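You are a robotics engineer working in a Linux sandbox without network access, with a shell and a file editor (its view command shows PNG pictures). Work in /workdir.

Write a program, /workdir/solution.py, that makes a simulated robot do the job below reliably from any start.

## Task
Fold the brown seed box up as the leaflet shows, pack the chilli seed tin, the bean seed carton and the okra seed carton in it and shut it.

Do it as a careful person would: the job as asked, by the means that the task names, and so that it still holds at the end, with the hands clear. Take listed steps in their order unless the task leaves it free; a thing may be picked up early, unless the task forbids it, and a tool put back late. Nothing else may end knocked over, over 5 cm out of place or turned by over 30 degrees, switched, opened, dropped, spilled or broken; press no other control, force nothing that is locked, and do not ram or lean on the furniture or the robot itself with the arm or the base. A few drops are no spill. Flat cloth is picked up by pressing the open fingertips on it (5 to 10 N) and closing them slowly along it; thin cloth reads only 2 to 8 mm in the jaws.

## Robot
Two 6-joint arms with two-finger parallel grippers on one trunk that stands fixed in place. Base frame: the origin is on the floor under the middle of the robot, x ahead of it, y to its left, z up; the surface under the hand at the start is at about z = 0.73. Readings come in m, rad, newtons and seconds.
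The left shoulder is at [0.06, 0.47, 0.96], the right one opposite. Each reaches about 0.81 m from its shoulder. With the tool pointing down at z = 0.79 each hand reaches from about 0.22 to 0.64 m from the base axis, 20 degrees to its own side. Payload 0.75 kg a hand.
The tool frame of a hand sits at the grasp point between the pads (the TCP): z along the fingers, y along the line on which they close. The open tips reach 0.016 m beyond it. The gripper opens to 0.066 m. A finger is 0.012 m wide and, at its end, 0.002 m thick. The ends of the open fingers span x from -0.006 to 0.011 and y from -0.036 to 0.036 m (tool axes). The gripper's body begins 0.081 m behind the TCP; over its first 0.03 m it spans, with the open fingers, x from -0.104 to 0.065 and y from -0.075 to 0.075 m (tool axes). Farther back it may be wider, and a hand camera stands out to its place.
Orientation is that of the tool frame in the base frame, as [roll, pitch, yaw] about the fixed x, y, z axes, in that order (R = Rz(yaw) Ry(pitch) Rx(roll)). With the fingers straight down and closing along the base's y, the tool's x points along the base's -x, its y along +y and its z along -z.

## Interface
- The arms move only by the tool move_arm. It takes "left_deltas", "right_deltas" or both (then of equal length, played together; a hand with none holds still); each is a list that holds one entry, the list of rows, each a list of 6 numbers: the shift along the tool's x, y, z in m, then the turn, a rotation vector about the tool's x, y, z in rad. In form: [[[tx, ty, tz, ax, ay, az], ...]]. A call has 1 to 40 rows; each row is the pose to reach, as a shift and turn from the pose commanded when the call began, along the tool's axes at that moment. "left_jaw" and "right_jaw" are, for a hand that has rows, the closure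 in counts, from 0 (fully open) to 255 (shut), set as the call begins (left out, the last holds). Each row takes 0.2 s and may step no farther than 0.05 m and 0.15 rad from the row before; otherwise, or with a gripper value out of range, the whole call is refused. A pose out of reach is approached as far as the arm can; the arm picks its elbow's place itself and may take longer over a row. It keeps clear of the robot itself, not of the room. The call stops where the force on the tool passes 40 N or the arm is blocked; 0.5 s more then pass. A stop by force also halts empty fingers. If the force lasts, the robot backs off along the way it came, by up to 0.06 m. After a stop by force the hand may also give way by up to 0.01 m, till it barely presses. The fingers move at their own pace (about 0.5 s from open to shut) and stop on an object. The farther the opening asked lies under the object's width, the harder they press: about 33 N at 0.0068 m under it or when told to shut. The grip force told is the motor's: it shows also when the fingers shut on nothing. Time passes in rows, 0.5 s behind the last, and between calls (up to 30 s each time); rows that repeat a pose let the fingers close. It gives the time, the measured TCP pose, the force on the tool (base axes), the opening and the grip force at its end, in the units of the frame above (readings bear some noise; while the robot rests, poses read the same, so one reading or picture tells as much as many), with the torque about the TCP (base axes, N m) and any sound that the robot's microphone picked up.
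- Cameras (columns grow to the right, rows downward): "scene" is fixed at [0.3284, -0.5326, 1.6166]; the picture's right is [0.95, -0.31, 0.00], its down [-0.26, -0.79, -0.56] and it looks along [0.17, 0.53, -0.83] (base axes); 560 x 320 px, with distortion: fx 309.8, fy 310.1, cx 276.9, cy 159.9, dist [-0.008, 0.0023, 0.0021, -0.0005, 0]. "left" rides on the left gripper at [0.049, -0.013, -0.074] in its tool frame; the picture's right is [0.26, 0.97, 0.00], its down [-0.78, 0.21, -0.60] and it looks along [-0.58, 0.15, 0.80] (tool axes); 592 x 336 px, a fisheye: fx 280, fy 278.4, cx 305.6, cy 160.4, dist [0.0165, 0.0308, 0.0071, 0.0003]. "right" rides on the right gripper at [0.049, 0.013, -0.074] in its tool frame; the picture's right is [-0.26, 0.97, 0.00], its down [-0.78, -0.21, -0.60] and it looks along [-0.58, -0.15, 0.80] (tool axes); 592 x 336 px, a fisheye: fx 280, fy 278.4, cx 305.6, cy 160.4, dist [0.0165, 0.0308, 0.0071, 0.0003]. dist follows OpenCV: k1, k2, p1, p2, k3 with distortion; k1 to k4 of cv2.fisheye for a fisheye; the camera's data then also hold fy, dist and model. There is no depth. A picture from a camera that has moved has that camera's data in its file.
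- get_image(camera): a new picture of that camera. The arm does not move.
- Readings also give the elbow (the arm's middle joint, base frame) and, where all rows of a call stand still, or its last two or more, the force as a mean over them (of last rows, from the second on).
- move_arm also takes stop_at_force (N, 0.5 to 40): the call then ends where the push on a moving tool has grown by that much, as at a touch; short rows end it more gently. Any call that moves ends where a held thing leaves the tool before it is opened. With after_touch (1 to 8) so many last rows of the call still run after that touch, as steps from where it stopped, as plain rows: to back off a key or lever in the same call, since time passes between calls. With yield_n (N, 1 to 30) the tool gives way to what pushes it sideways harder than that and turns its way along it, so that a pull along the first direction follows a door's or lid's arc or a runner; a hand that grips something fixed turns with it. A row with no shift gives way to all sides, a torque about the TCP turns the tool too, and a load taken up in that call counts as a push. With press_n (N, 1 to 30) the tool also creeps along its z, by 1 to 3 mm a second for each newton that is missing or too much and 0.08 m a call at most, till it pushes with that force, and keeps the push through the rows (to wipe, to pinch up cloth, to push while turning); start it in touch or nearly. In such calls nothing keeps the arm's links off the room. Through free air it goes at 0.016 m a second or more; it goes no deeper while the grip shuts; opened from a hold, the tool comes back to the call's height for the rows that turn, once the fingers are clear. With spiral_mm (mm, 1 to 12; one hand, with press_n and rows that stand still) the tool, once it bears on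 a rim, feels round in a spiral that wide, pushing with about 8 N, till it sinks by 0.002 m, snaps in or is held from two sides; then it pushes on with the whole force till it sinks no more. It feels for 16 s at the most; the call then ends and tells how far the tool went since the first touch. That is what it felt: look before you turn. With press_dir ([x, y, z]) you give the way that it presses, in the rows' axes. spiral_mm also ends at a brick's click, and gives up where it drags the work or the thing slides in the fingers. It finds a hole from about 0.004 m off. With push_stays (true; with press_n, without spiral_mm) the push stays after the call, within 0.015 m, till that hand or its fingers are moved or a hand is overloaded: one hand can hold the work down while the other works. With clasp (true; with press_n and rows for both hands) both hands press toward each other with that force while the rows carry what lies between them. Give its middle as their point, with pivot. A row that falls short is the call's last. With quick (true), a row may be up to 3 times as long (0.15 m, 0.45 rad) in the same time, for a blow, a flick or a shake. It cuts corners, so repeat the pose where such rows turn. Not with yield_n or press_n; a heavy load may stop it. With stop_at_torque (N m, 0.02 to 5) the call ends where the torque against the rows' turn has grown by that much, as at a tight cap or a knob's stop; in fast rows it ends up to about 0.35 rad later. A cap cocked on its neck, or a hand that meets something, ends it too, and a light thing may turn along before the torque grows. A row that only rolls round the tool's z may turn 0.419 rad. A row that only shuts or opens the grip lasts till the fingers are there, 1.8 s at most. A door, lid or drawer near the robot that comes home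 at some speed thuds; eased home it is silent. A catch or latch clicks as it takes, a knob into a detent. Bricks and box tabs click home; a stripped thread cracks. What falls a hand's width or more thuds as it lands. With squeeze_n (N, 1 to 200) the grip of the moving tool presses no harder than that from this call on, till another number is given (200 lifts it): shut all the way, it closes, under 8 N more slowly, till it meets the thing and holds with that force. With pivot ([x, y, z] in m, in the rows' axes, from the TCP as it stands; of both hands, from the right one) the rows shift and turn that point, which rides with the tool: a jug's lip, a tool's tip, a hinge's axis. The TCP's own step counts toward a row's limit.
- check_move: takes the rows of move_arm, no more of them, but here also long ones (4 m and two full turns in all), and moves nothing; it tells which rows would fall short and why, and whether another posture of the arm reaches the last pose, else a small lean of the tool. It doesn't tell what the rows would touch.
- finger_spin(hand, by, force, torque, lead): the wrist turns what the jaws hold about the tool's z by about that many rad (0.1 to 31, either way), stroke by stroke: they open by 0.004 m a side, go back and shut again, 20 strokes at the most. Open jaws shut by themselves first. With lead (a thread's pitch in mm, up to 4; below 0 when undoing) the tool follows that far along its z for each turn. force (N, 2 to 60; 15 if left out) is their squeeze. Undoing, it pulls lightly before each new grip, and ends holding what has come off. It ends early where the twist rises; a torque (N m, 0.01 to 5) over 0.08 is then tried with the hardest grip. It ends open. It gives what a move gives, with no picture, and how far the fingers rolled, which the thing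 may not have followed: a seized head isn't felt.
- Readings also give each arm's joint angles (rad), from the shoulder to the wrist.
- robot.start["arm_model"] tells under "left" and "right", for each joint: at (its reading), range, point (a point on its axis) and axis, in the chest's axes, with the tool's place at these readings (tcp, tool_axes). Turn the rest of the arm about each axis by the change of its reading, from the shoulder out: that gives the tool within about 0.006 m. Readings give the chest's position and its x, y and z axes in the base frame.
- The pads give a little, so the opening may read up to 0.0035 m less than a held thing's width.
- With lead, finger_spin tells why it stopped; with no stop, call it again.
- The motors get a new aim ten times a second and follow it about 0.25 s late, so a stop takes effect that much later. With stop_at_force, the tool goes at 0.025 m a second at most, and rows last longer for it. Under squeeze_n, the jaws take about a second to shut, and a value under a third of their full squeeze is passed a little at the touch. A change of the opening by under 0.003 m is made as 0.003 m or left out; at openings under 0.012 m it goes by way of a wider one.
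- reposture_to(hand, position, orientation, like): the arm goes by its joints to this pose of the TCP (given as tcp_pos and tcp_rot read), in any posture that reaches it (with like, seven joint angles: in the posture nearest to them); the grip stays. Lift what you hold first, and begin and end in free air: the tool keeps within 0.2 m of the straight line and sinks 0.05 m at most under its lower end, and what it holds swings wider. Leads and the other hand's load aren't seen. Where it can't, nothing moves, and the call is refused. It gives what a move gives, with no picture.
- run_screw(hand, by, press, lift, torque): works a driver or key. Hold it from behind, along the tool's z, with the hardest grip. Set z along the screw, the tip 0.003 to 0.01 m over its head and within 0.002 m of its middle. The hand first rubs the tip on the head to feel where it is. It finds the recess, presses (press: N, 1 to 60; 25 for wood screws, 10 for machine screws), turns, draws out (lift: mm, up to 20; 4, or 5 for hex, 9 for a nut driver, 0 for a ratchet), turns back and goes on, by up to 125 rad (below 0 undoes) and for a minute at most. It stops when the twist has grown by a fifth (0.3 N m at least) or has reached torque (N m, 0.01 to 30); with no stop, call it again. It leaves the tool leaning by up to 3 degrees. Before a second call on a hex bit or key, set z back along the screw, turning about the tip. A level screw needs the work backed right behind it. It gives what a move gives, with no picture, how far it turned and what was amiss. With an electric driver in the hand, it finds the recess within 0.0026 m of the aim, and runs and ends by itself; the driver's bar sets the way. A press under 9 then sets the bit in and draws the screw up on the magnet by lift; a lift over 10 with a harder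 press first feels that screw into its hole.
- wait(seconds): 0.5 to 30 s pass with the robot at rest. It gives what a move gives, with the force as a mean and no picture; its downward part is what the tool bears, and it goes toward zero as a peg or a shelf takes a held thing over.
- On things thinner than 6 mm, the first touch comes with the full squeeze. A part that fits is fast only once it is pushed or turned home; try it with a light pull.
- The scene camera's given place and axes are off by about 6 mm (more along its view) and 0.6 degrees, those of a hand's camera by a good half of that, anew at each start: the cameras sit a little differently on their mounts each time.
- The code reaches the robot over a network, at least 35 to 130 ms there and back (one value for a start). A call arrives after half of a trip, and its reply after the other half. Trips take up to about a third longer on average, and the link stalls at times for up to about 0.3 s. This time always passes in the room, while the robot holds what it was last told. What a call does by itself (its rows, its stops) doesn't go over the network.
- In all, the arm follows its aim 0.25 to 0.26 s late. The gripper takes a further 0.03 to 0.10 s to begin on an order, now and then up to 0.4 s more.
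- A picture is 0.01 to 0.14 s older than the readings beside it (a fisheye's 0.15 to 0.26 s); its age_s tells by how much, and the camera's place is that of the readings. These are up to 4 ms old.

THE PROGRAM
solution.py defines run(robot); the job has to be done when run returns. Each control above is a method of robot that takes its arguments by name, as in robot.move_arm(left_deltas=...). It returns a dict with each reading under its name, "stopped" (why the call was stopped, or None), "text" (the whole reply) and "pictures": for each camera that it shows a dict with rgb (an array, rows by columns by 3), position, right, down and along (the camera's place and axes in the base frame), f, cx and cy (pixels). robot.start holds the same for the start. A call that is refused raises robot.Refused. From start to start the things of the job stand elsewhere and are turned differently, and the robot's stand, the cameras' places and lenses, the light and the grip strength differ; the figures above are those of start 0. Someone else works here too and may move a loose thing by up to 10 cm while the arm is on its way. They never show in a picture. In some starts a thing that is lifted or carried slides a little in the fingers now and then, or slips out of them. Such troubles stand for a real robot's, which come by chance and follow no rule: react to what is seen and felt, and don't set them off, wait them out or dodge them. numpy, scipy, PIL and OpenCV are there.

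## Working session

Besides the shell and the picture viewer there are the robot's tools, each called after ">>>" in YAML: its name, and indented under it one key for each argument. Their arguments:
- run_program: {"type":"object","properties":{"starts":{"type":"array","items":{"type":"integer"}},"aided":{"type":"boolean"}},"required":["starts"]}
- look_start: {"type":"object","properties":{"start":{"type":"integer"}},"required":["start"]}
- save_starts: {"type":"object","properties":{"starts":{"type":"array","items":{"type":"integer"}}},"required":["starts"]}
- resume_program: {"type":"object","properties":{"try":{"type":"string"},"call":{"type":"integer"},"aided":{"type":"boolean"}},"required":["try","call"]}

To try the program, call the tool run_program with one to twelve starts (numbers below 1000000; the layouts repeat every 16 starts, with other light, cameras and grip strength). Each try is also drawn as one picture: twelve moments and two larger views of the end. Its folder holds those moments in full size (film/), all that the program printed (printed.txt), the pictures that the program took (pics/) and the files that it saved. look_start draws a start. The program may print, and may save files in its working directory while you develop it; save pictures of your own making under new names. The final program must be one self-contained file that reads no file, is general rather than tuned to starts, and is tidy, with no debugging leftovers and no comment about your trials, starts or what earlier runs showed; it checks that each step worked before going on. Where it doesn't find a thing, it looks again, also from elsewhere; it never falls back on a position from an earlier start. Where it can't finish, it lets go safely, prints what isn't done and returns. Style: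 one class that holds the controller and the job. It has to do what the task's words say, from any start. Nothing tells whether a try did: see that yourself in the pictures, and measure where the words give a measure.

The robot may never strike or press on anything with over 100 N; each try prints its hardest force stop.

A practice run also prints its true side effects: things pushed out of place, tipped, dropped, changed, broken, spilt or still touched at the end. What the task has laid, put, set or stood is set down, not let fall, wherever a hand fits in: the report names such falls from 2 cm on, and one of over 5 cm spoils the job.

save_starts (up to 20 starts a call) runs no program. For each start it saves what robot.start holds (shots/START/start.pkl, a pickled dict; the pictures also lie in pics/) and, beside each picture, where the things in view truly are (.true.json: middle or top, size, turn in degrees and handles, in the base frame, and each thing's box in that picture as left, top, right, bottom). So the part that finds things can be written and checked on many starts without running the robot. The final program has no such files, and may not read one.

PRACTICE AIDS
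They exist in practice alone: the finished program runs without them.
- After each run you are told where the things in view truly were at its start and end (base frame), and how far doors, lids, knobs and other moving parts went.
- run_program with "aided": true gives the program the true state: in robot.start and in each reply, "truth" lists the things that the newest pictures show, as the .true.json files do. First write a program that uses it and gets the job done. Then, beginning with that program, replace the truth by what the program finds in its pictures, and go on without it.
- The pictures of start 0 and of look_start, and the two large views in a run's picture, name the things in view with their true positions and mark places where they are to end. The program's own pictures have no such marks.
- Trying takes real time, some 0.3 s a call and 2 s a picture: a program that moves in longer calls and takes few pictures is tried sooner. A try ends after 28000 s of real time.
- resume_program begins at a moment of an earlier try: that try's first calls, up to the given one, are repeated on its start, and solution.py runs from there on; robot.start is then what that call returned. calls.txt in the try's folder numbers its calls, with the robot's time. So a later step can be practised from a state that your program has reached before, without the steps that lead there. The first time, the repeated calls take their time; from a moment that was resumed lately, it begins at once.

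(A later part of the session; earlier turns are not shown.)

```bash
cd /workdir; cat > tr.py <<'E'
import json,pickle,numpy as np
def truth(i):
    T={}
    for c in ['scene','left','right']:
        for t in json.load(open(f'shots/{i}/pics/000_{c}.true.json'))['things']: T[t['name']]=t
    return T
E
python3 -c "
from tr import *
from collections import defaultdict
A=defaultdict(list)
for i in range(16):
    T=truth(i)
    b=T['brown seed box'];c=np.array(b['centre']);y=np.radians(b['yaw'])
    R=np.array([[np.cos(y),-np.sin(y),0],[np.sin(y),np.cos(y),0],[0,0,1]])
    f=T.get('brown seed box front wall'); l=T.get('brown seed box lid')
    print(i,c,b['yaw'],f and f['centre'],l and l['centre'])
    for n,t in T.items():
        if 'pivot' in t:
            A[n].append(np.r_[(np.array(t['centre'])-c)@R,(np.array(t['pivot'])-c)@R,np.array(t['axis'])@R,(np.array(t.get('handles',[c])[0])-c)@R,t['now']])
np.set_printoptions(precision=4,suppress=True,linewidth=200)
for n,a in A.items(): print(n[15:].ljust(18),len(a),np.mean(a,0))
"
```

```text
0 [0.479 0.034 0.731] 168.0 [0.499, 0.128, 0.731] [0.44, -0.148, 0.731]
1 [0.47  0.056 0.731] 157.0 [0.507, 0.144, 0.731] [0.397, -0.115, 0.731]
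2 [0.3   0.098 0.731] -50.0 [0.227, 0.036, 0.731] [0.442, 0.219, 0.731]
3 [0.348 0.059 0.731] -46.0 None [0.481, 0.189, 0.731]
4 [0.349 0.12  0.731] 150.0 [0.398, 0.202, 0.731] [0.256, -0.041, 0.731]
5 [0.354 0.048 0.731] 151.0 [0.4, 0.133, 0.731] [0.265, -0.115, 0.731]
6 [0.451 0.059 0.731] -164.0 [0.425, 0.151, 0.731] [0.504, -0.12, 0.731]
7 [0.357 0.065 0.731] -161.0 [0.325, 0.156, 0.731] [0.417, -0.111, 0.731]
8 [0.361 0.052 0.731] -176.0 [0.354, 0.148, 0.731] [0.375, -0.133, 0.731]
9 [0.408 0.04  0.731] -168.0 [0.389, 0.133, 0.731] [0.446, -0.143, 0.731]
10 [0.445 0.115 0.731] 171.0 [0.461, 0.209, 0.731] [0.414, -0.069, 0.731]
11 [0.39  0.075 0.731] -42.0 [0.326, 0.004, 0.731] [0.514, 0.214, 0.731]
12 [0.419 0.026 0.731] -164.0 [0.393, 0.118, 0.731] [0.47, -0.153, 0.731]
13 [0.378 0.092 0.731] 151.0 [0.424, 0.176, 0.731] [0.289, -0.071, 0.731]
14 [ 0.358 -0.017  0.731] -88.0 [0.262, -0.02, 0.731] None
15 [0.367 0.106 0.731] -169.0 [0.348, 0.2, 0.731] [0.403, -0.077, 0.731]
right front ear    16 [ 0.1154 -0.0974  0.      0.1161 -0.0683  0.     -1.0008 -0.0009  0.      0.1112 -0.1202  0.      0.    ]
right side         16 [ 0.1156  0.      0.      0.0914 -0.0001  0.      0.0009 -1.0008  0.      0.      0.      0.      0.    ]
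right lid wing     11 [ 0.1049  0.1893  0.      0.0867  0.1863  0.      0.0011 -1.0011  0.      0.1187  0.2003  0.      0.    ]
lid flap           14 [-0.0004  0.2722  0.     -0.0004  0.2524  0.      1.001   0.0016  0.     -0.0005  0.2847  0.      0.    ]
lid                15 [-0.0003  0.1862  0.     -0.0002  0.1196  0.      1.0008  0.0013  0.      0.      0.      0.      0.    ]
front wall         15 [-0.     -0.0958  0.     -0.0001 -0.0716  0.     -1.0005 -0.0008  0.      0.      0.      0.      0.    ]
right back ear     12 [ 0.1155  0.095   0.      0.1161  0.068   0.      1.0002 -0.0003  0.      0.1112  0.1155  0.      0.    ]
wall top           13 [-0.     -0.1232  0.     -0.0001 -0.1196  0.     -1.0006 -0.0006  0.      0.      0.      0.      0.    ]
inner wall         12 [-0.0001 -0.1501  0.     -0.0001 -0.1265  0.     -1.0009  0.0001  0.      0.     -0.1657  0.      0.    ]
back wall          14 [-0.0003  0.0957  0.     -0.0002  0.0716  0.      1.0005  0.0013  0.      0.      0.      0.      0.    ]
left lid wing      11 [-0.1055  0.1889  0.     -0.0875  0.1858  0.     -0.0022  1.0006  0.     -0.1196  0.2     0.      0.    ]
left back ear      9 [-0.1157  0.0948  0.     -0.1164  0.0678  0.      1.0002  0.0028  0.     -0.1062  0.1153  0.      0.    ]
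left side          8 [-0.1158 -0.0004  0.     -0.0916 -0.0004  0.     -0.0014  1.002   0.      0.      0.      0.      0.    ]
left front ear     9 [-0.1158 -0.0973  0.     -0.1164 -0.0682  0.     -1.0012  0.0015  0.     -0.1059 -0.1203  0.      0.    ]
```

>>> look_start:
  start: 14

```text
time_s: 0.0
left_tcp_pos: [0.2873, 0.0417, 1.0443]
left_tcp_rot: [3.13, -0.005, 3.14]
left_contact_force: [0.8, 0.1, -0.1]
left_torque: [-0.03, 0.0, 0.0]
left_gripper_width: 0.0659
left_gripper_force: 0.1
left_joint angles: [1.082, 0.478, 0.0, 0.942, 0.0, 1.735, 1.08]
left_elbow: [0.1491, 0.3021, 1.1989]
right_tcp_pos: [0.3367, -0.2486, 1.0625]
right_tcp_rot: [-3.133, -0.007, 3.14]
right_contact_force: [1.0, 0.3, 0.3]
right_torque: [-0.02, -0.01, 0.01]
right_gripper_width: 0.0659
right_gripper_force: 0.1
right_joint angles: [0.675, -0.01, 0.0, 1.574, -0.002, 1.587, 0.675]
right_elbow: [0.104, -0.4351, 1.261]
chest position: [0.0, 0.0001, 0.96]
chest axes: [[1.0, -0.0002, 0.0], [0.0002, 1.0, 0.0], [0.0, 0.0, 1.0]]
pictures: runs/002_start14/pics/000_scene.png, runs/002_start14/pics/000_right.png, runs/002_start14/pics/000_left.png
```

View /workdir/runs/002_start14/pics/000_scene.png

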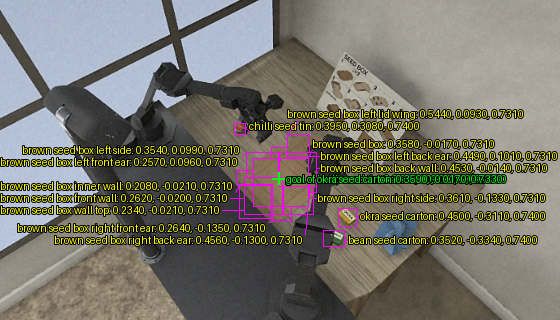

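```bash
cd /workdir; python3 -c "
import cv2,numpy as np
ims=[cv2.imread(f'shots/{i}/pics/000_{c}.png') for i in (2,3,11,14) for c in ('right','left')]
cv2.imwrite('v/a.png',np.vstack([np.hstack(ims[r*2:r*2+2]) for r in range(4)]))
"
```

```text
(no output)
```

View /workdir/v/a.png

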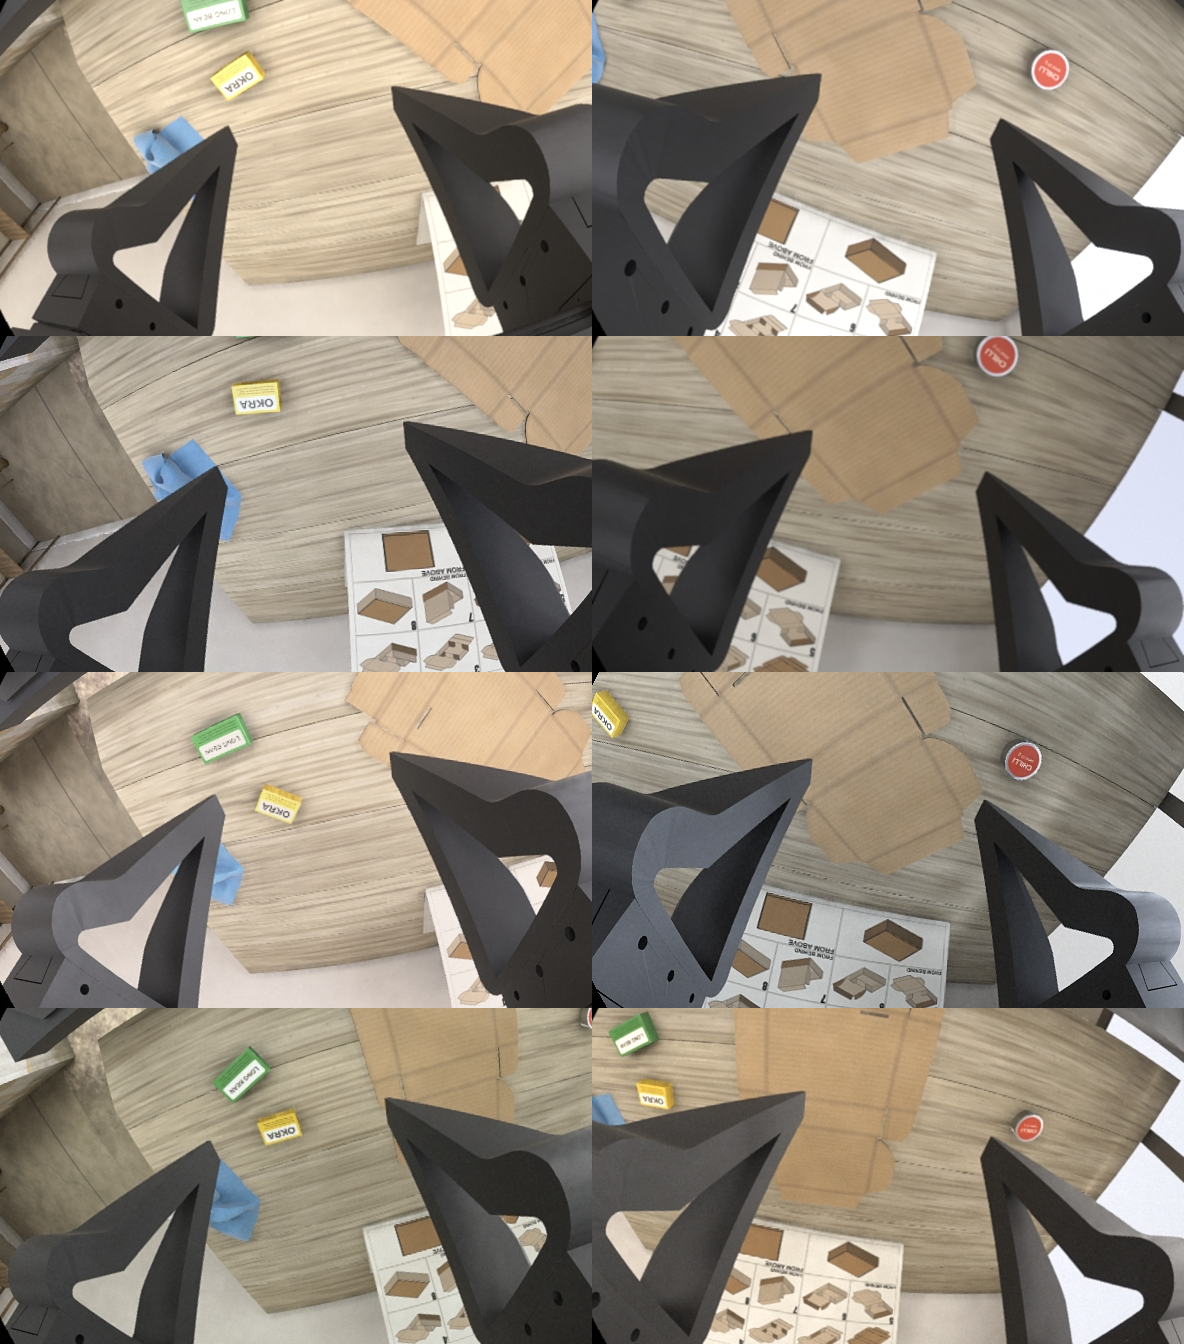

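```bash
cd /workdir; cat > lib0.py <<'E'
import numpy as np, cv2, pickle, time
from scipy.spatial.transform import Rotation as Rot, Slerp
np.set_printoptions(precision=4,suppress=True,linewidth=200)
def Rx(a): return Rot.from_euler('x',a,degrees=True).as_matrix()
def Ry(a): return Rot.from_euler('y',a,degrees=True).as_matrix()
def Rz(a): return Rot.from_euler('z',a,degrees=True).as_matrix()
DOWN=np.diag([-1.,1,-1])
class Base:
    def __init__(s,robot):
        s.r=robot; s.last=robot.start
        s.cmd={h:s.pose(h) for h in ('left','right')}
    def pose(s,h):
        return np.array(s.last[h+'_tcp_pos'],float),Rot.from_euler('xyz',s.last[h+'_tcp_rot']).as_matrix()
    def rows(s,paths,jaw={},**kw):
        a={}
        for h,P in paths.items():
            p0,R0=s.cmd[h]
            a[h+'_deltas']=[[list(map(float,np.r_[R0.T@(p-p0),Rot.from_matrix(R0.T@R).as_rotvec()])) for p,R in P]]
            if h in jaw: a[h+'_jaw']=int(jaw[h])
        s.last=s.r.move_arm(**a,**kw)
        for h,P in paths.items(): s.cmd[h]=P[-1] if not s.last['stopped'] else s.pose(h)
        if s.last['stopped']: print('STOP',s.last['stopped'])
        return s.last
    def go(s,step=0.04,ang=0.13,jaw={},n=1,hold=0,kw={},**T):
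        for h,(p,R) in T.items():
            p0,R0=s.cmd[h]
            n=max(n,int(np.ceil(np.linalg.norm(p-p0)/step)),int(np.ceil(Rot.from_matrix(R0.T@R).magnitude()/ang)))
        P={}
        for h,(p,R) in T.items():
            p0,R0=s.cmd[h]; v=Rot.from_matrix(R0.T@R).as_rotvec()
            P[h]=[(p0+(np.array(p)-p0)*t,R0@Rot.from_rotvec(v*t).as_matrix()) for t in list(np.arange(1,n+1)/n)+[1]*hold]
        for i in range(0,n+hold,40):
            s.rows({h:q[i:i+40] for h,q in P.items()},jaw,**kw)
            if s.last['stopped']: break
        return s.last
    def show(s,h,tag=''):
        p,R=s.pose(h); pc,Rc=s.cmd[h]
        print(tag,h,'t',s.last['time_s'],'p',p,'err mm',(p-pc)*1e3,'rot',np.degrees(Rot.from_matrix(R@Rc.T).as_rotvec()).round(2),'F',s.last[h+'_contact_force'],'w',s.last[h+'_gripper_width'],'q',s.last[h+'_joint angles'])
E
cat > e1.py <<'E'
def run(robot):
    b=Base(robot)
    print(dir(robot))
    b.go(right=([0.33,-0.35,1.03],DOWN),left=([0.45,0.12,1.0],Ry(-25)@DOWN))
    print(b.last['text']); print(b.last.keys(), b.last['pictures'].keys())
    b.show('left');b.show('right')
    r=robot.get_image(camera='left'); print(r['text']); print(r.keys())
    robot.get_image(camera='scene')
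    for p in ([0.58,0.1,1.0],[0.66,0.2,0.99],[0.66,0.1,0.99],[0.66,0.0,0.99],[0.66,0.0,0.92],[0.66,0.1,0.92],[0.66,0.2,0.92]):
        b.go(left=(p,Rz(-10)@Ry(-25)@DOWN)); b.show('left')
        robot.get_image(camera='left')
    robot.get_image(camera='scene')
    print(b.last.get('truth'))
E
cat lib0.py e1.py > solution.py
```

```text
(no output)
```

>>> run_program:
  starts: [0]
  aided: true

```text
start 0: the program ran to its end; ended at 11 s after 18 calls; force stops 0; side effects: none; picture: runs/003_start0/film.png
truly, at the start (base frame, m): brown seed box middle [0.479, 0.034, 0.731], turned 168.0 degrees; chilli seed tin middle [0.459, 0.316, 0.74], turned -100.0 degrees; brown seed box inside top [0.479, 0.033, 0.733], turned 168.0 degrees; bean seed carton middle [0.403, -0.334, 0.74], turned -70.0 degrees; okra seed carton middle [0.498, -0.309, 0.74], turned -76.0 degrees; brown seed box right front ear middle [0.387, 0.154, 0.731], turned to -0.0 degrees (shut 90.0, open 0.0); brown seed box right side middle [0.366, 0.059, 0.731], turned to 0.0 degrees (shut 90.0, open 0.0); brown seed box right lid wing middle [0.337, -0.128, 0.731], turned to 0.0 degrees (shut 90.0, open 0.0); brown seed box lid flap middle [0.422, -0.232, 0.731], turned to -0.0 degrees (shut 90.0, open 0.0); brown seed box lid middle [0.44, -0.148, 0.731], turned to -0.0 degrees (shut 90.0, open 0.0); brown seed box front wall middle [0.499, 0.128, 0.731], turned to -0.0 degrees (shut 90.0, open 0.0); brown seed box right back ear middle [0.346, -0.034, 0.731], turned to 0.0 degrees (shut 90.0, open 0.0); brown seed box wall top middle [0.505, 0.155, 0.731], turned to -0.0 degrees (shut 90.0, open 0.0); brown seed box inner wall middle [0.511, 0.181, 0.731],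 turned to 0.0 degrees (shut 90.0, open 0.0); brown seed box back wall middle [0.459, -0.059, 0.731], turned to -0.0 degrees (shut 90.0, open 0.0); brown seed box left lid wing middle [0.542, -0.173, 0.731], turned to 0.0 degrees (shut 90.0, open 0.0)
truly, at the end (base frame, m): brown seed box middle [0.479, 0.034, 0.731], turned 168.0 degrees; chilli seed tin middle [0.459, 0.316, 0.74], turned -100.0 degrees; brown seed box inside top [0.479, 0.033, 0.733], turned 168.0 degrees; bean seed carton middle [0.403, -0.334, 0.74], turned -70.0 degrees; okra seed carton middle [0.498, -0.309, 0.74], turned -76.0 degrees; brown seed box inner wall middle [0.511, 0.181, 0.731], turned to 0.0 degrees (shut 90.0, open 0.0); brown seed box wall top middle [0.505, 0.155, 0.731], turned to -0.0 degrees (shut 90.0, open 0.0); brown seed box left front ear middle [0.613, 0.105, 0.731], turned to -0.0 degrees (shut 90.0, open 0.0); brown seed box front wall middle [0.499, 0.128, 0.731], turned to -0.0 degrees (shut 90.0, open 0.0); brown seed box lid flap middle [0.422, -0.232, 0.731], turned to -0.0 degrees (shut 90.0, open 0.0); brown seed box right front ear middle [0.387, 0.154, 0.731], turned to -0.0 degrees (shut 90.0, open 0.0); brown seed box right lid wing middle [0.337, -0.128, 0.731], turned to 0.0 degrees (shut 90.0, open 0.0); brown seed box lid middle [0.44, -0.148, 0.731], turned to -0.0 degrees (shut 90.0, open 0.0); brown seed box left side middle [0.592, 0.01, 0.731], turned to 0.0 degrees (shut 90.0, open 0.0); brown seed box left lid wing middle [0.542, -0.173, 0.731], turned to 0.0 degrees (shut 90.0, open 0.0); blue cloth middle [0.589, -0.489, 0.747], its own corners [[0.575, -0.484, 0.731], [0.642, -0.505, 0.731], [0.706, -0.456, 0.731], [0.514, -0.434, 0.731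]], 28% lying open
truly, parts that move: brown seed box right front ear turns from 90 (shut) to 0 (open) degrees: -0 at the start, -0 to -0 on the way, -0 at the end; brown seed box right side turns from 90 (shut) to 0 (open) degrees: 0 at the start, 0 to 0 on the way, 0 at the end; brown seed box right lid wing turns from 90 (shut) to 0 (open) degrees: 0 at the start, 0 to 0 on the way, 0 at the end; brown seed box lid flap turns from 90 (shut) to 0 (open) degrees: -0 at the start, -0 to -0 on the way, -0 at the end; brown seed box lid turns from 90 (shut) to 0 (open) degrees: -0 at the start, -0 to -0 on the way, -0 at the end; brown seed box front wall turns from 90 (shut) to 0 (open) degrees: -0 at the start, -0 to -0 on the way, -0 at the end; brown seed box right back ear turns from 90 (shut) to 0 (open) degrees: 0 at the start, 0 to 0 on the way, 0 at the end; brown seed box wall top turns from 90 (shut) to 0 (open) degrees: -0 at the start, -0 to -0 on the way, -0 at the end
.06, 0.04, 0.02], 'yaw': -76.0, 'tilt': 0, 'foot_top_z': [0.73, 0.75]}, {'name': 'brown seed box inner wall', 'centre': [0.511, 0.181, 0.731], 'handles': [[0.514, 0.196, 0.731]], 'moves': 'turns', 'axis': [0.98, -0.21, 0.0], 'pivot': [0.506, 0.158, 0.731], 'now': 0.0, 'shut_open': [90.0, 0.0]}, {'name': 'brown seed box wall top', 'centre': [0.505, 0.155, 0.731], 'moves': 'turns', 'axis': [0.98, -0.21, 0.0], 'pivot': [0.505, 0.151, 0.731], 'now': -0.0, 'shut_open': [90.0, 0.0]}, {'name': 'brown seed box left front ear', 'centre': [0.613, 0.105, 0.731], 'handles': [[0.608, 0.13, 0.731]], 'moves': 'turns', 'axis': [0.98, -0.21, 0.0], 'pivot': [0.607, 0.077, 0.731], 'now': -0.0, 'shut_open': [90.0, 0.0]}, {'name': 'brown seed box front wall', 'centre': [0.499, 0.128, 0.731], 'moves': 'turns', 'axis':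 [0.98, -0.21, 0.0], 'pivot': [0.494, 0.104, 0.731], 'now': -0.0, 'shut_open': [90.0, 0.0]}, {'name': 'brown seed box lid flap', 'centre': [0.422, -0.232, 0.731], 'handles': [[0.419, -0.244, 0.731]], 'moves': 'turns', 'axis': [-0.98, 0.21, 0.0], 'pivot': [0.426, -0.212, 0.731], 'now': -0.0, 'shut_open': [90.0, 0.0]}, {'name': 'brown seed box right front ear', 'centre': [0.387, 0.154, 0.731], 'handles': [[0.396, 0.175, 0.731]], 'moves': 'turns', 'axis': [0.98, -0.21, 0.0], 'pivot': [0.38, 0.126, 0.731], 'now': -0.0, 'shut_open': [90.0, 0.0]}, {'name': 'brown seed box right lid wing', 'centre': [0.337, -0.128, 0.731], 'handles': [[0.321, -0.136, 0.731]], 'moves': 'turns', 'axis': [0.21, 0.98, 0.0], 'pivot': [0.355, -0.129, 0.731], 'now': 0.0, 'shut_open': [90.0, 0.0]}, {'name': 'brown seed box lid', 'centre': [0.44, -0.148, 0.731], 'moves': 'turns', 'axis': [-0.98, 0.21, 0.0], 'pivot': [0.454, -0.082, 0.731], 'now': -0.0, 'shut_open': [90.0, 0.0]}, {'name': 'brown seed box left side', 'centre': [0.592, 0.01, 0.731], 'moves': 'turns', 'axis': [-0.21, -0.98, 0.0], 'pivot': [0.569, 0.015, 0.731], 'now': 0.0, 'shut_open': [90.0, 0.0]}, {'name': 'brown seed box left lid wing', 'centre': [0.542, -0.173, 0.731], 'handles': [[0.553, -0.187, 0.731]], 'moves': 'turns', 'axis': [-0.21, -0.98, 0.0], 'pivot': [0.525, -0.166, 0.731], 'now': 0.0, 'shut_open': [90.0, 0.0]}, {'name': 'blue cloth', 'centre': [0.589, -0.489, 0.747], 'corners': [[0.721, -0.477, 0.733], [0.643, -0.408, 0.734], [0.514, -0.434, 0.731], [0.52, -0.534, 0.745]], 'top_z': 0.792, 'own_corners': [[0.575, -0.484, 0.731], [0.642, -0.505, 0.731], [0.706, -0.456, 0.731], [0.514, -0.434, 0.731]], 'lies_open': 0.28}]
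```

```bash
cd /workdir/runs/003_start0; ls . pics film; cut -c1-300 printed.txt | head -70; cat calls.txt | cut -c1-200 | head
```

```text
.:
calls.txt
film
film.png
pics
printed.txt
solution.py

film:
00_0s.png
01_0s.png
02_2s.png
03_2s.png
04_2s.png
05_7s.png
06_7s.png
07_11s.png
08_11s.png
09_11s.png
10_11s.png
11_11s.png

pics:
000_left.json
000_left.png
000_right.json
000_right.png
000_scene.json
000_scene.png
002_left.json
002_left.png
003_scene.json
003_scene.png
005_left.json
005_left.png
007_left.json
007_left.png
009_left.json
009_left.png
011_left.json
011_left.png
014_left.json
014_left.png
016_left.json
016_left.png
018_left.json
018_left.png
019_scene.json
019_scene.png
['Refused', '__class__', '__copy__', '__deepcopy__', '__delattr__', '__dict__', '__dir__', '__doc__', '__eq__', '__firstlineno__', '__format__', '__ge__', '__getattr__', '__getattribute__', '__getstate__', '__gt__', '__hash__', '__init__', '__init_subclass__', '__le__', '__lt__', '__module__', '__ne
time_s: 1.6
left_tcp_pos: [0.4443, 0.1209, 1.003]
left_tcp_rot: [-3.14, 0.424, 3.14]
left_contact_force: [-9.0, 9.3, -3.0]
left_torque: [0.16, 0.24, 0.09]
left_gripper_width: 0.0659
left_gripper_force: 0.1
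left_joint angles: [0.857, 0.367, 0.0, 1.318, -0.34, 1.19, 0.939]
left_elbow: [0.167, 0.347, 1.2189]
right_tcp_pos: [0.3329, -0.3474, 1.0259]
right_tcp_rot: [-3.14, -0.01, -3.138]
right_contact_force: [9.9, 4.7, 4.9]
right_torque: [-0.15, 0.17, -0.02]
right_gripper_width: 0.0659
right_gripper_force: 0.0
right_joint angles: [0.421, -0.183, 0.0, 1.888, 0.003, 1.447, 0.415]
right_elbow: [0.0639, -0.468, 1.2662]
left joints allow a turn about the tool's z of: [4.014, -2.094]
right joints allow a turn about the tool's z of: [2.618, -3.316]
chest position: [0.0001, 0.0, 0.96]
chest axes: [[1.0, 0.0, 0.0], [0.0, 1.0, 0.0], [0.0, 0.0, 1.0]]
dict_keys(['stopped', 'text', 'time_s', 'left_tcp_pos', 'left_tcp_rot', 'left_contact_force', 'left_torque', 'left_gripper_width', 'left_gripper_force', 'left_joint angles', 'left_elbow', 'right_tcp_pos', 'right_tcp_rot', 'right_contact_force', 'right_torque', 'right_gripper_width', 'right_gripper_f
 left t 1.6 p [0.4443 0.1209 1.003 ] err mm [-5.7  0.9  3. ] rot [-0.08  0.71 -0.13] F [-9.0, 9.3, -3.0] w 0.0659 q [0.857, 0.367, 0.0, 1.318, -0.34, 1.19, 0.939]
 right t 1.6 p [ 0.3329 -0.3474  1.0259] err mm [ 2.9  2.6 -4.1] rot [-0.09  0.57  0.21] F [9.9, 4.7, 4.9] w 0.0659 q [0.421, -0.183, 0.0, 1.888, 0.003, 1.447, 0.415]
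taken
dict_keys(['stopped', 'text', 'taken', 'truth', 'pictures'])
 left t 3.5 p [0.5779 0.1012 0.9985] err mm [-2.1  1.2 -1.5] rot [-0.09  0.56  0.2 ] F [-14.5, 11.4, -3.9] w 0.0659 q [0.682, 0.918, 0.0, 0.365, -0.202, 1.482, 0.49]
 left t 4.8 p [0.6254 0.1585 0.9939] err mm [-34.6 -41.5   3.9] rot [-0.51  0.28  0.37] F [-1.2, -1.7, -0.2] w 0.0659 q [0.55, 1.011, 0.0, 0.201, -0.148, 1.524, 0.358]
 left t 5.8 p [0.6255 0.1584 0.9877] err mm [-34.5  58.4  -2.3] rot [-0.17  0.75  0.26] F [0.3, 0.1, -0.6] w 0.0659 q [0.55, 1.021, 0.0, 0.197, -0.148, 1.525, 0.356]
 left t 6.8 p [0.624  0.1557 0.9868] err mm [-36.  155.7  -3.2] rot [-0.25  0.88  0.1 ] F [0.6, 0.4, -0.2] w 0.0659 q [0.555, 1.023, 0.0, 0.195, -0.148, 1.527, 0.36]
 left t 8.0 p [0.6228 0.155  0.9007] err mm [-37.2 155.  -19.3] rot [0.77 2.38 0.15] F [24.1, -14.6, -0.1] w 0.0659 q [0.557, 0.916, 0.0, 0.689, -0.161, 1.178, 0.417]
 left t 9.4 p [0.6224 0.252  0.9033] err mm [-37.6 152.  -16.7] rot [0.27 2.01 0.07] F [18.1, -7.5, -0.7] w 0.0659 q [0.398, 0.681, 0.0, 1.121, -0.106, 0.951, 0.269]
 left t 10.8 p [0.6214 0.3546 0.9041] err mm [-38.6 154.6 -15.9] rot [-0.33  1.94 -0.01] F [16.5, -3.3, -0.6] w 0.0659 q [0.202, 0.562, 0.0, 1.33, 0.0, 0.848, 0.03]
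[{'name': 'brown seed box', 'centre': [0.479, 0.034, 0.731], 'size': [0.183, 0.143, 0.003], 'yaw': 168.0, 'tilt': 0, 'foot_top_z': [0.73, 0.733]}, {'name': 'chilli seed tin', 'centre': [0.459, 0.316, 0.74], 'size': [0.051, 0.051, 0.02], 'yaw': -100.0, 'tilt': 0, 'foot_top_z': [0.73, 0.75]}, {'name':
1 1.6 s move_arm
2 1.7 s get_image
3 1.9 s get_image
4 3.5 s move_arm
5 3.6 s get_image
6 4.8 s move_arm
7 5.0 s get_image
8 5.8 s move_arm
9 6.0 s get_image
10 6.8 s move_arm
```

View /workdir/runs/003_start0/film.png

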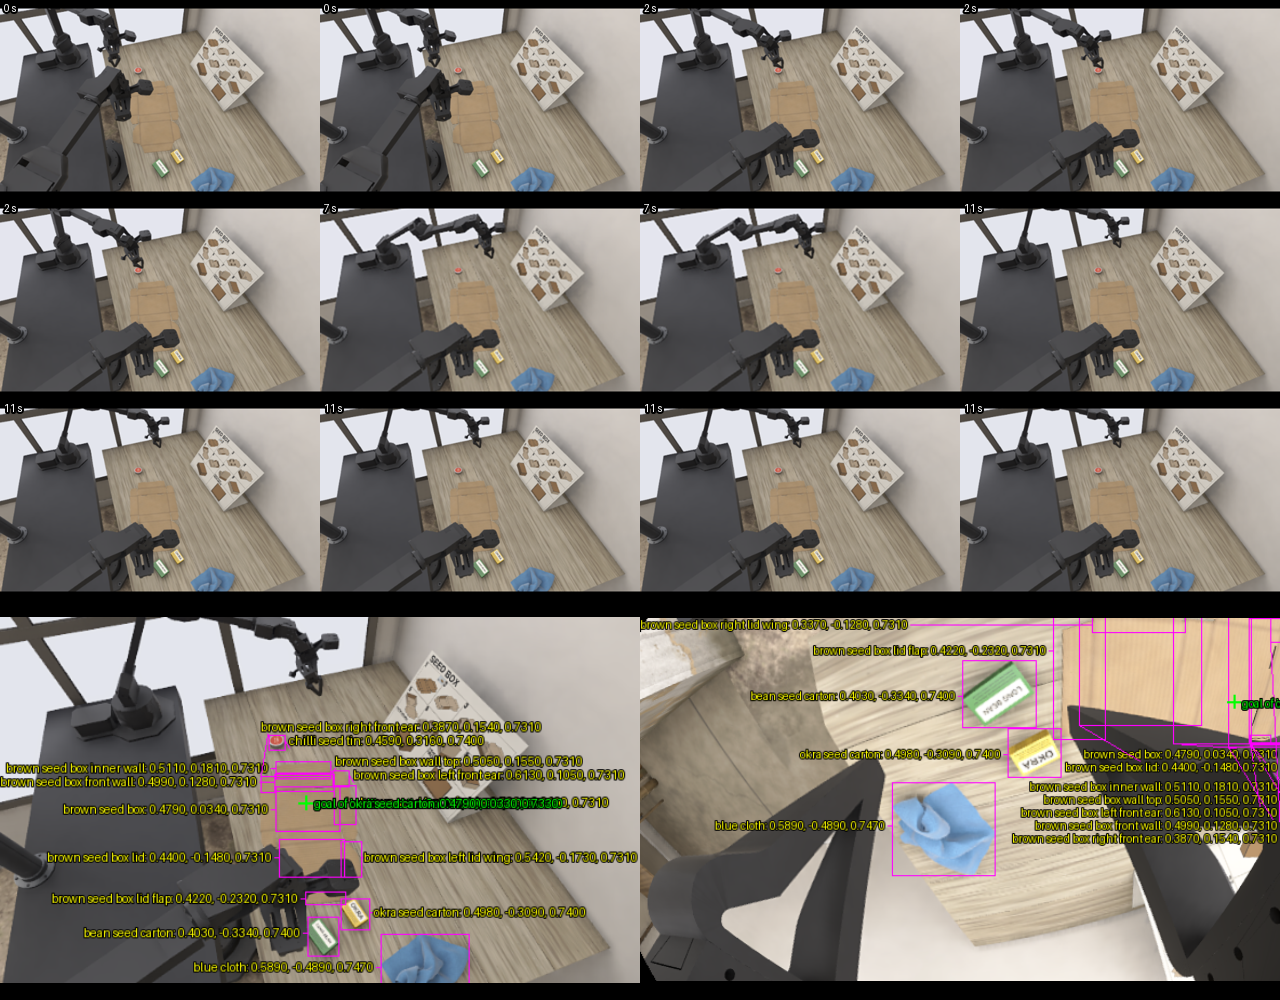

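```bash
cd /workdir; python3 -c "
import cv2,numpy as np
d='runs/003_start0/pics/'
ims=[cv2.resize(cv2.imread(d+f'{n}_left.png')[::-1,::-1],None,fx=2.6,fy=2.6,interpolation=cv2.INTER_CUBIC) for n in ('005','014')]
cv2.imwrite('v/a.png',np.vstack(ims))
"
```

```text
(no output)
```

View /workdir/v/a.png

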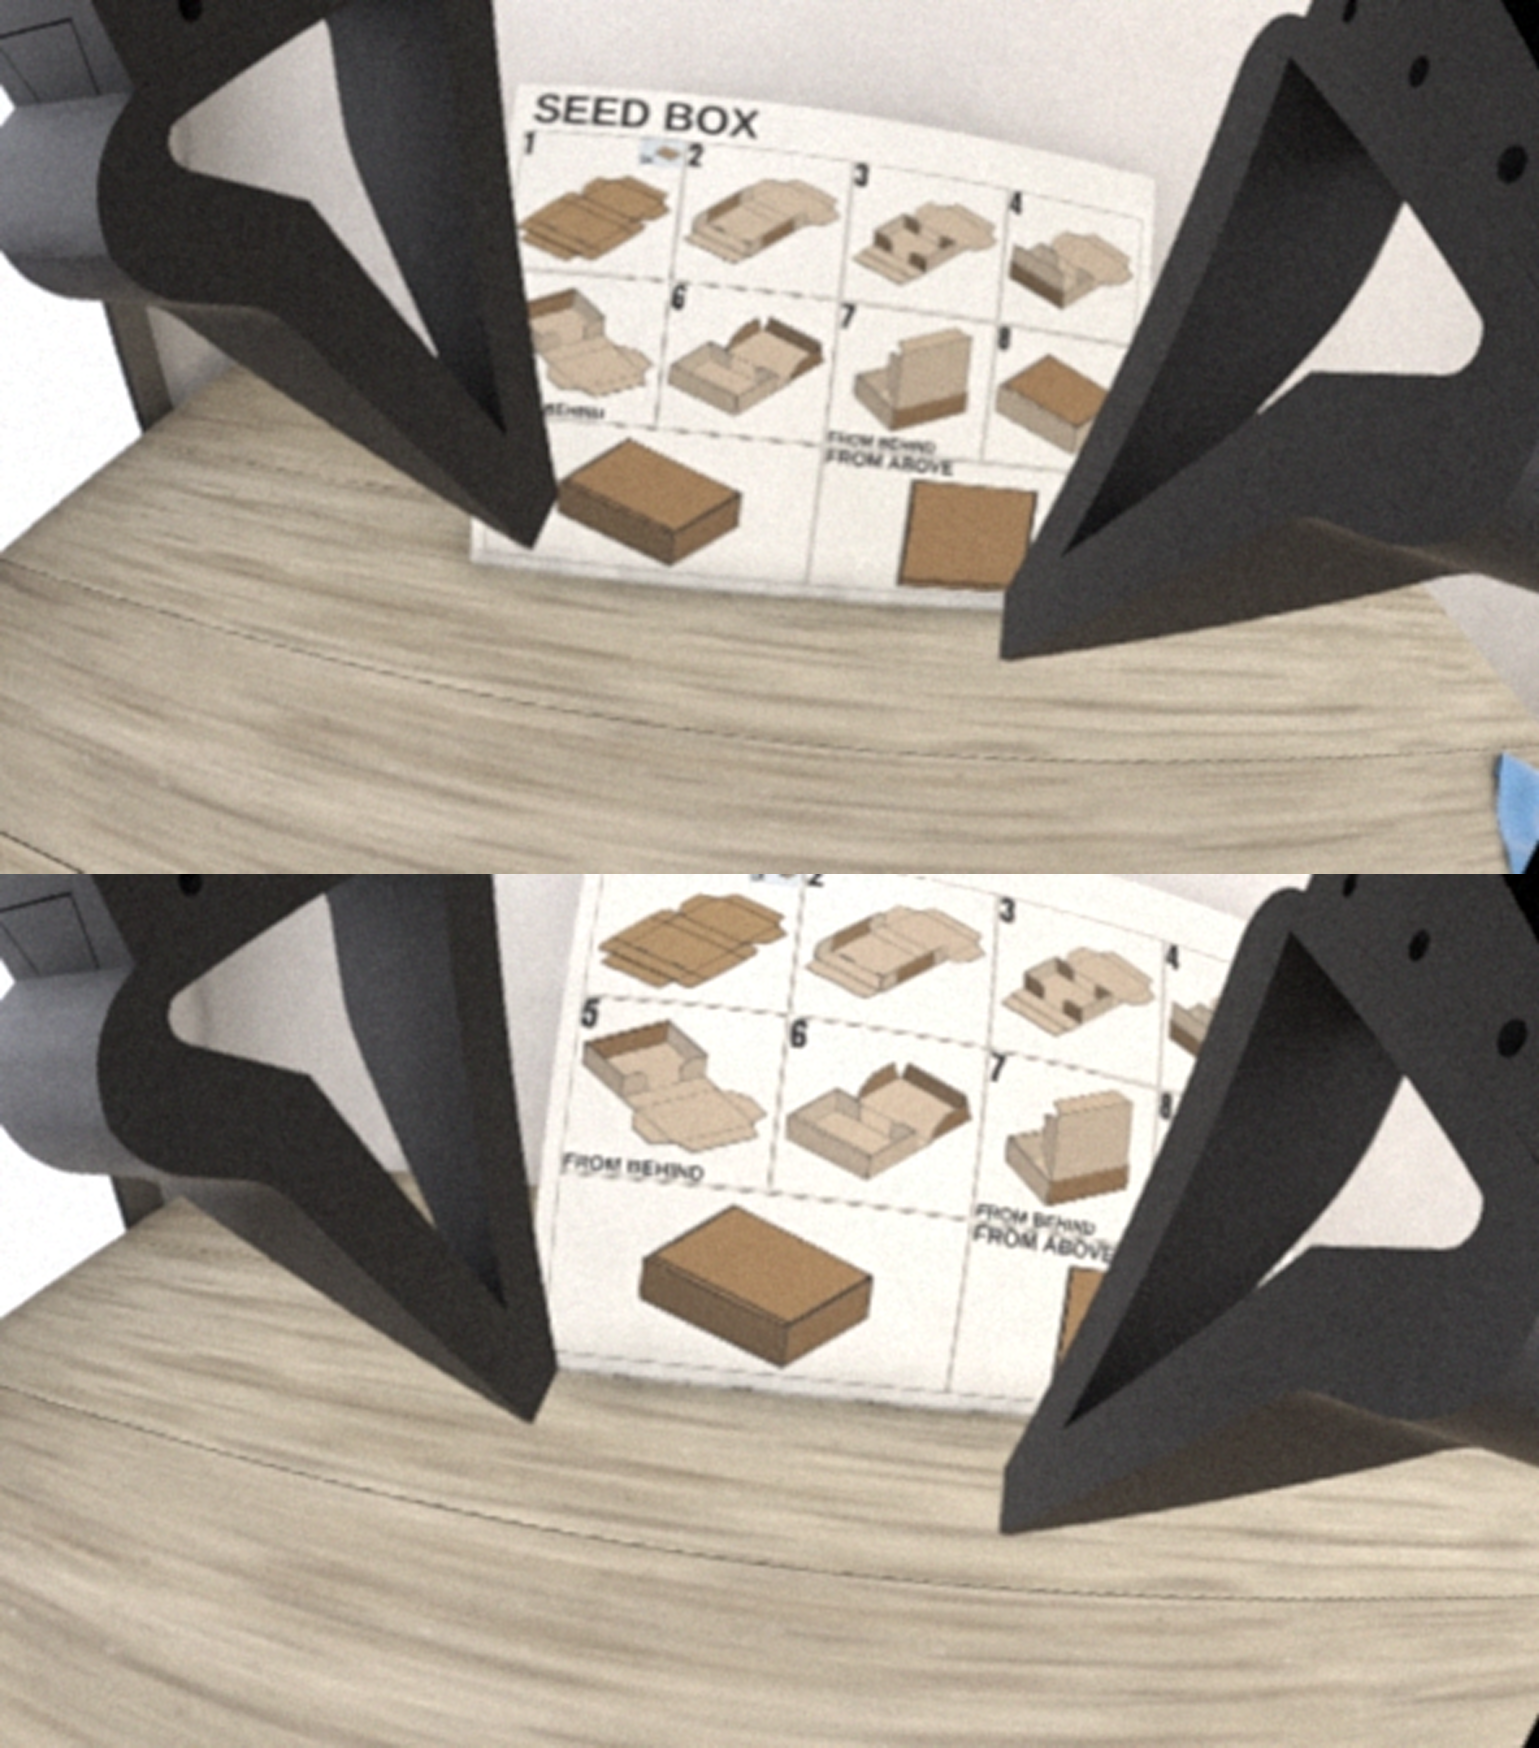

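```bash
cd /workdir; pip list 2>/dev/null | head -40; which gcc g++ cc; free -g | head -2; cat > kin0.py <<'E'
class Kin:
    def __init__(s,m,chest=(0,0,0.96)):
        k=[0,1,3,4,5,6]
        s.at=np.array(m['at'])[k]; s.rng=np.array(m['range'])[k]
        s.pt=np.array(m['point'])[k]+chest; s.ax=np.array(m['axis'])[k]; s.ax/=np.linalg.norm(s.ax,axis=1)[:,None]
        s.tcp=np.array(m['tcp'])+chest; s.R=Rot.from_matrix(np.array(m['tool_axes']).T).as_matrix()
    def fk(s,q,jac=False):
        R=np.eye(3); t=np.zeros(3); A=[];P=[]
        Q=Rot.from_rotvec(s.ax*(q-s.at)[:,None]).as_matrix()
        for i in range(6):
            A.append(R@s.ax[i]);P.append(R@s.pt[i]+t)
            t=t+R@(s.pt[i]-Q[i]@s.pt[i]); R=R@Q[i]
        p=R@s.tcp+t
        if jac:
            A=np.array(A);P=np.array(P)
            return p,R@s.R,np.vstack([np.cross(A,p-P).T,A.T]),P
        return p,R@s.R
    def ik(s,p,R,q):
        q=np.array(q,float)
        for i in range(40):
            a,B,J,_=s.fk(q,True)
            e=np.r_[p-a,Rot.from_matrix(R@B.T).as_rotvec()]
            if np.abs(e).max()<1e-5: return q,True
            d=np.linalg.solve(J.T@J+1e-6*np.eye(6),J.T@e)
            q=np.clip(q+d*min(1,0.3/np.abs(d).max()),s.rng[:,0],s.rng[:,1])
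        return q,False
def q6(r,h): return np.array(r[h+'_joint angles'])[[0,1,3,4,5,6]]
def frame(z,x):
    z=np.array(z,float);z/=np.linalg.norm(z);x=np.array(x,float);x=x-z*(x@z);x/=np.linalg.norm(x)
    return np.c_[x,np.cross(z,x),z]
class Log:
    def __init__(s,r): s._r=r; s.log=[]; s.start=r.start; s.Refused=r.Refused
    def __getattr__(s,n):
        def f(**a):
            o=getattr(s._r,n)(**a); s.log.append((n,a,dict(o))); return o
        return f
    def save(s,**k): pickle.dump(dict(start=dict(s.start),log=s.log,**k),open('log.pkl','wb'))
E
cat > e2.py <<'E'
def run(robot):
    robot=Log(robot); b=Base(robot); D=[]
    rng=np.random.default_rng(0)
    def rec(): D.append((dict(b.cmd),b.last))
    for i in range(14):
        T={}
        for h,sg in (('left',1),('right',-1)):
            T[h]=(np.array([0.38,sg*0.2,0.86])+rng.uniform(-1,1,3)*[0.08,0.05,0.04],Rz(-sg*rng.uniform(20,80))@Ry(-rng.uniform(0,40))@Rz(rng.uniform(-30,30))@DOWN)
        b.go(hold=1,**T); rec()
        b.go(**T); rec()
        for k in range(3):
            T={h:(p+rng.uniform(-1,1,3)*0.006,R) for h,(p,R) in T.items()}
            b.go(hold=1,**T); rec()
    b.go(left=(np.array([0.36,0.17,0.98]),frame([0,-0.8,-0.6],[0,0,-1])),right=(np.array([0.36,-0.12,0.98]),DOWN))
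    for yaw,j in ((0,0),(0,255),(90,255),(90,0),(-90,0),(-90,255)):
        b.go(right=(np.array([0.38,0.0,0.96]),Rz(yaw)@DOWN),jaw={'right':j},hold=3)
        robot.get_image(camera='left')
    robot.get_image(camera='right')
    robot.save(D=D)
E
cat lib0.py kin0.py e2.py > solution.py
```

```text
               total        used        free      shared  buff/cache   available
Mem:               3           0           3           0           0           3
which: no gcc in (/usr/local/sbin:/usr/local/bin:/usr/sbin:/usr/bin:/sbin:/bin)
which: no g++ in (/usr/local/sbin:/usr/local/bin:/usr/sbin:/usr/bin:/sbin:/bin)
which: no cc in (/usr/local/sbin:/usr/local/bin:/usr/sbin:/usr/bin:/sbin:/bin)
```

>>> run_program:
  starts: [14]

```text
start 14: the program ran to its end; ended at 101 s after 84 calls; force stops 0; side effects: none; picture: runs/004_start14/film.png
truly, at the start (base frame, m): brown seed box middle [0.358, -0.017, 0.731], turned -88.0 degrees; chilli seed tin middle [0.395, 0.308, 0.74], turned -80.0 degrees; brown seed box inside top [0.359, -0.017, 0.733], turned -88.0 degrees; bean seed carton middle [0.352, -0.334, 0.74], turned -68.0 degrees; okra seed carton middle [0.45, -0.311, 0.74], turned -93.0 degrees; brown seed box left front ear middle [0.257, 0.096, 0.731], turned to -0.0 degrees (shut 90.0, open 0.0); brown seed box front wall middle [0.262, -0.02, 0.731], turned to -0.0 degrees (shut 90.0, open 0.0); brown seed box left side middle [0.354, 0.099, 0.731], turned to 0.0 degrees (shut 90.0, open 0.0); brown seed box wall top middle [0.234, -0.021, 0.731], turned to -0.0 degrees (shut 90.0, open 0.0); brown seed box inner wall middle [0.208, -0.021, 0.731], turned to -0.0 degrees (shut 90.0, open 0.0); brown seed box left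 back ear middle [0.449, 0.101, 0.731], turned to 0.0 degrees (shut 90.0, open 0.0); brown seed box right side middle [0.361, -0.133, 0.731], turned to 0.0 degrees (shut 90.0, open 0.0); brown seed box back wall middle [0.453, -0.014, 0.731], turned to -0.0 degrees (shut 90.0, open 0.0); brown seed box right front ear middle [0.264, -0.135, 0.731], turned to -0.0 degrees (shut 90.0, open 0.0); brown seed box right back ear middle [0.456, -0.13, 0.731], turned to 0.0 degrees (shut 90.0, open 0.0); brown seed box left lid wing middle [0.544, 0.093, 0.731], turned to 0.0 degrees (shut 90.0, open 0.0)
truly, at the end (base frame, m): brown seed box middle [0.358, -0.017, 0.731], turned -88.0 degrees; chilli seed tin middle [0.395, 0.308, 0.74], turned -80.0 degrees; brown seed box inside top [0.359, -0.017, 0.733], turned -88.0 degrees; bean seed carton middle [0.352, -0.334, 0.74], turned -68.0 degrees; okra seed carton middle [0.45, -0.311, 0.74], turned -93.0 degrees; brown seed box back wall middle [0.453, -0.014, 0.731], turned to -0.0 degrees (shut 90.0, open 0.0); brown seed box left side middle [0.354, 0.099, 0.731], turned to 0.0 degrees (shut 90.0, open 0.0); brown seed box front wall middle [0.262, -0.02, 0.731], turned to -0.0 degrees (shut 90.0, open 0.0); brown seed box left back ear middle [0.449, 0.101, 0.731], turned to 0.0 degrees (shut 90.0, open 0.0); brown seed box right side middle [0.361, -0.133, 0.731], turned to 0.0 degrees (shut 90.0, open 0.0); brown seed box left front ear middle [0.257, 0.096, 0.731], turned to -0.0 degrees (shut 90.0, open 0.0); brown seed box wall top middle [0.234, -0.021, 0.731], turned to -0.0 degrees (shut 90.0, open 0.0); brown seed box right back ear middle [0.456, -0.13, 0.731], turned to 0.0 degrees (shut 90.0, open 0.0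); brown seed box lid middle [0.544, -0.012, 0.731], turned to -0.0 degrees (shut 90.0, open 0.0); brown seed box inner wall middle [0.208, -0.021, 0.731], turned to -0.0 degrees (shut 90.0, open 0.0); brown seed box right front ear middle [0.264, -0.135, 0.731], turned to -0.0 degrees (shut 90.0, open 0.0)
truly, parts that move: brown seed box left front ear turns from 90 (shut) to 0 (open) degrees: -0 at the start, -0 to -0 on the way, -0 at the end; brown seed box front wall turns from 90 (shut) to 0 (open) degrees: -0 at the start, -0 to -0 on the way, -0 at the end; brown seed box left side turns from 90 (shut) to 0 (open) degrees: 0 at the start, 0 to 0 on the way, 0 at the end; brown seed box wall top turns from 90 (shut) to 0 (open) degrees: -0 at the start, -0 to -0 on the way, -0 at the end; brown seed box inner wall turns from 90 (shut) to 0 (open) degrees: -0 at the start, -0 to -0 on the way, -0 at the end; brown seed box left back ear turns from 90 (shut) to 0 (open) degrees: 0 at the start, 0 to 0 on the way, 0 at the end; brown seed box right side turns from 90 (shut) to 0 (open) degrees: 0 at the start, 0 to 0 on the way, 0 at the end; brown seed box back wall turns from 90 (shut) to 0 (open) degrees: -0 at the start, -0 to -0 on the way, -0 at the end
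```

```bash
ls /workdir/runs/*
```

```text
/workdir/runs/002_start14:
pics

/workdir/runs/003_start0:
calls.txt
film
film.png
pics
printed.txt
solution.py

/workdir/runs/004_start14:
calls.txt
film
film.png
log.pkl
pics
printed.txt
solution.py
```

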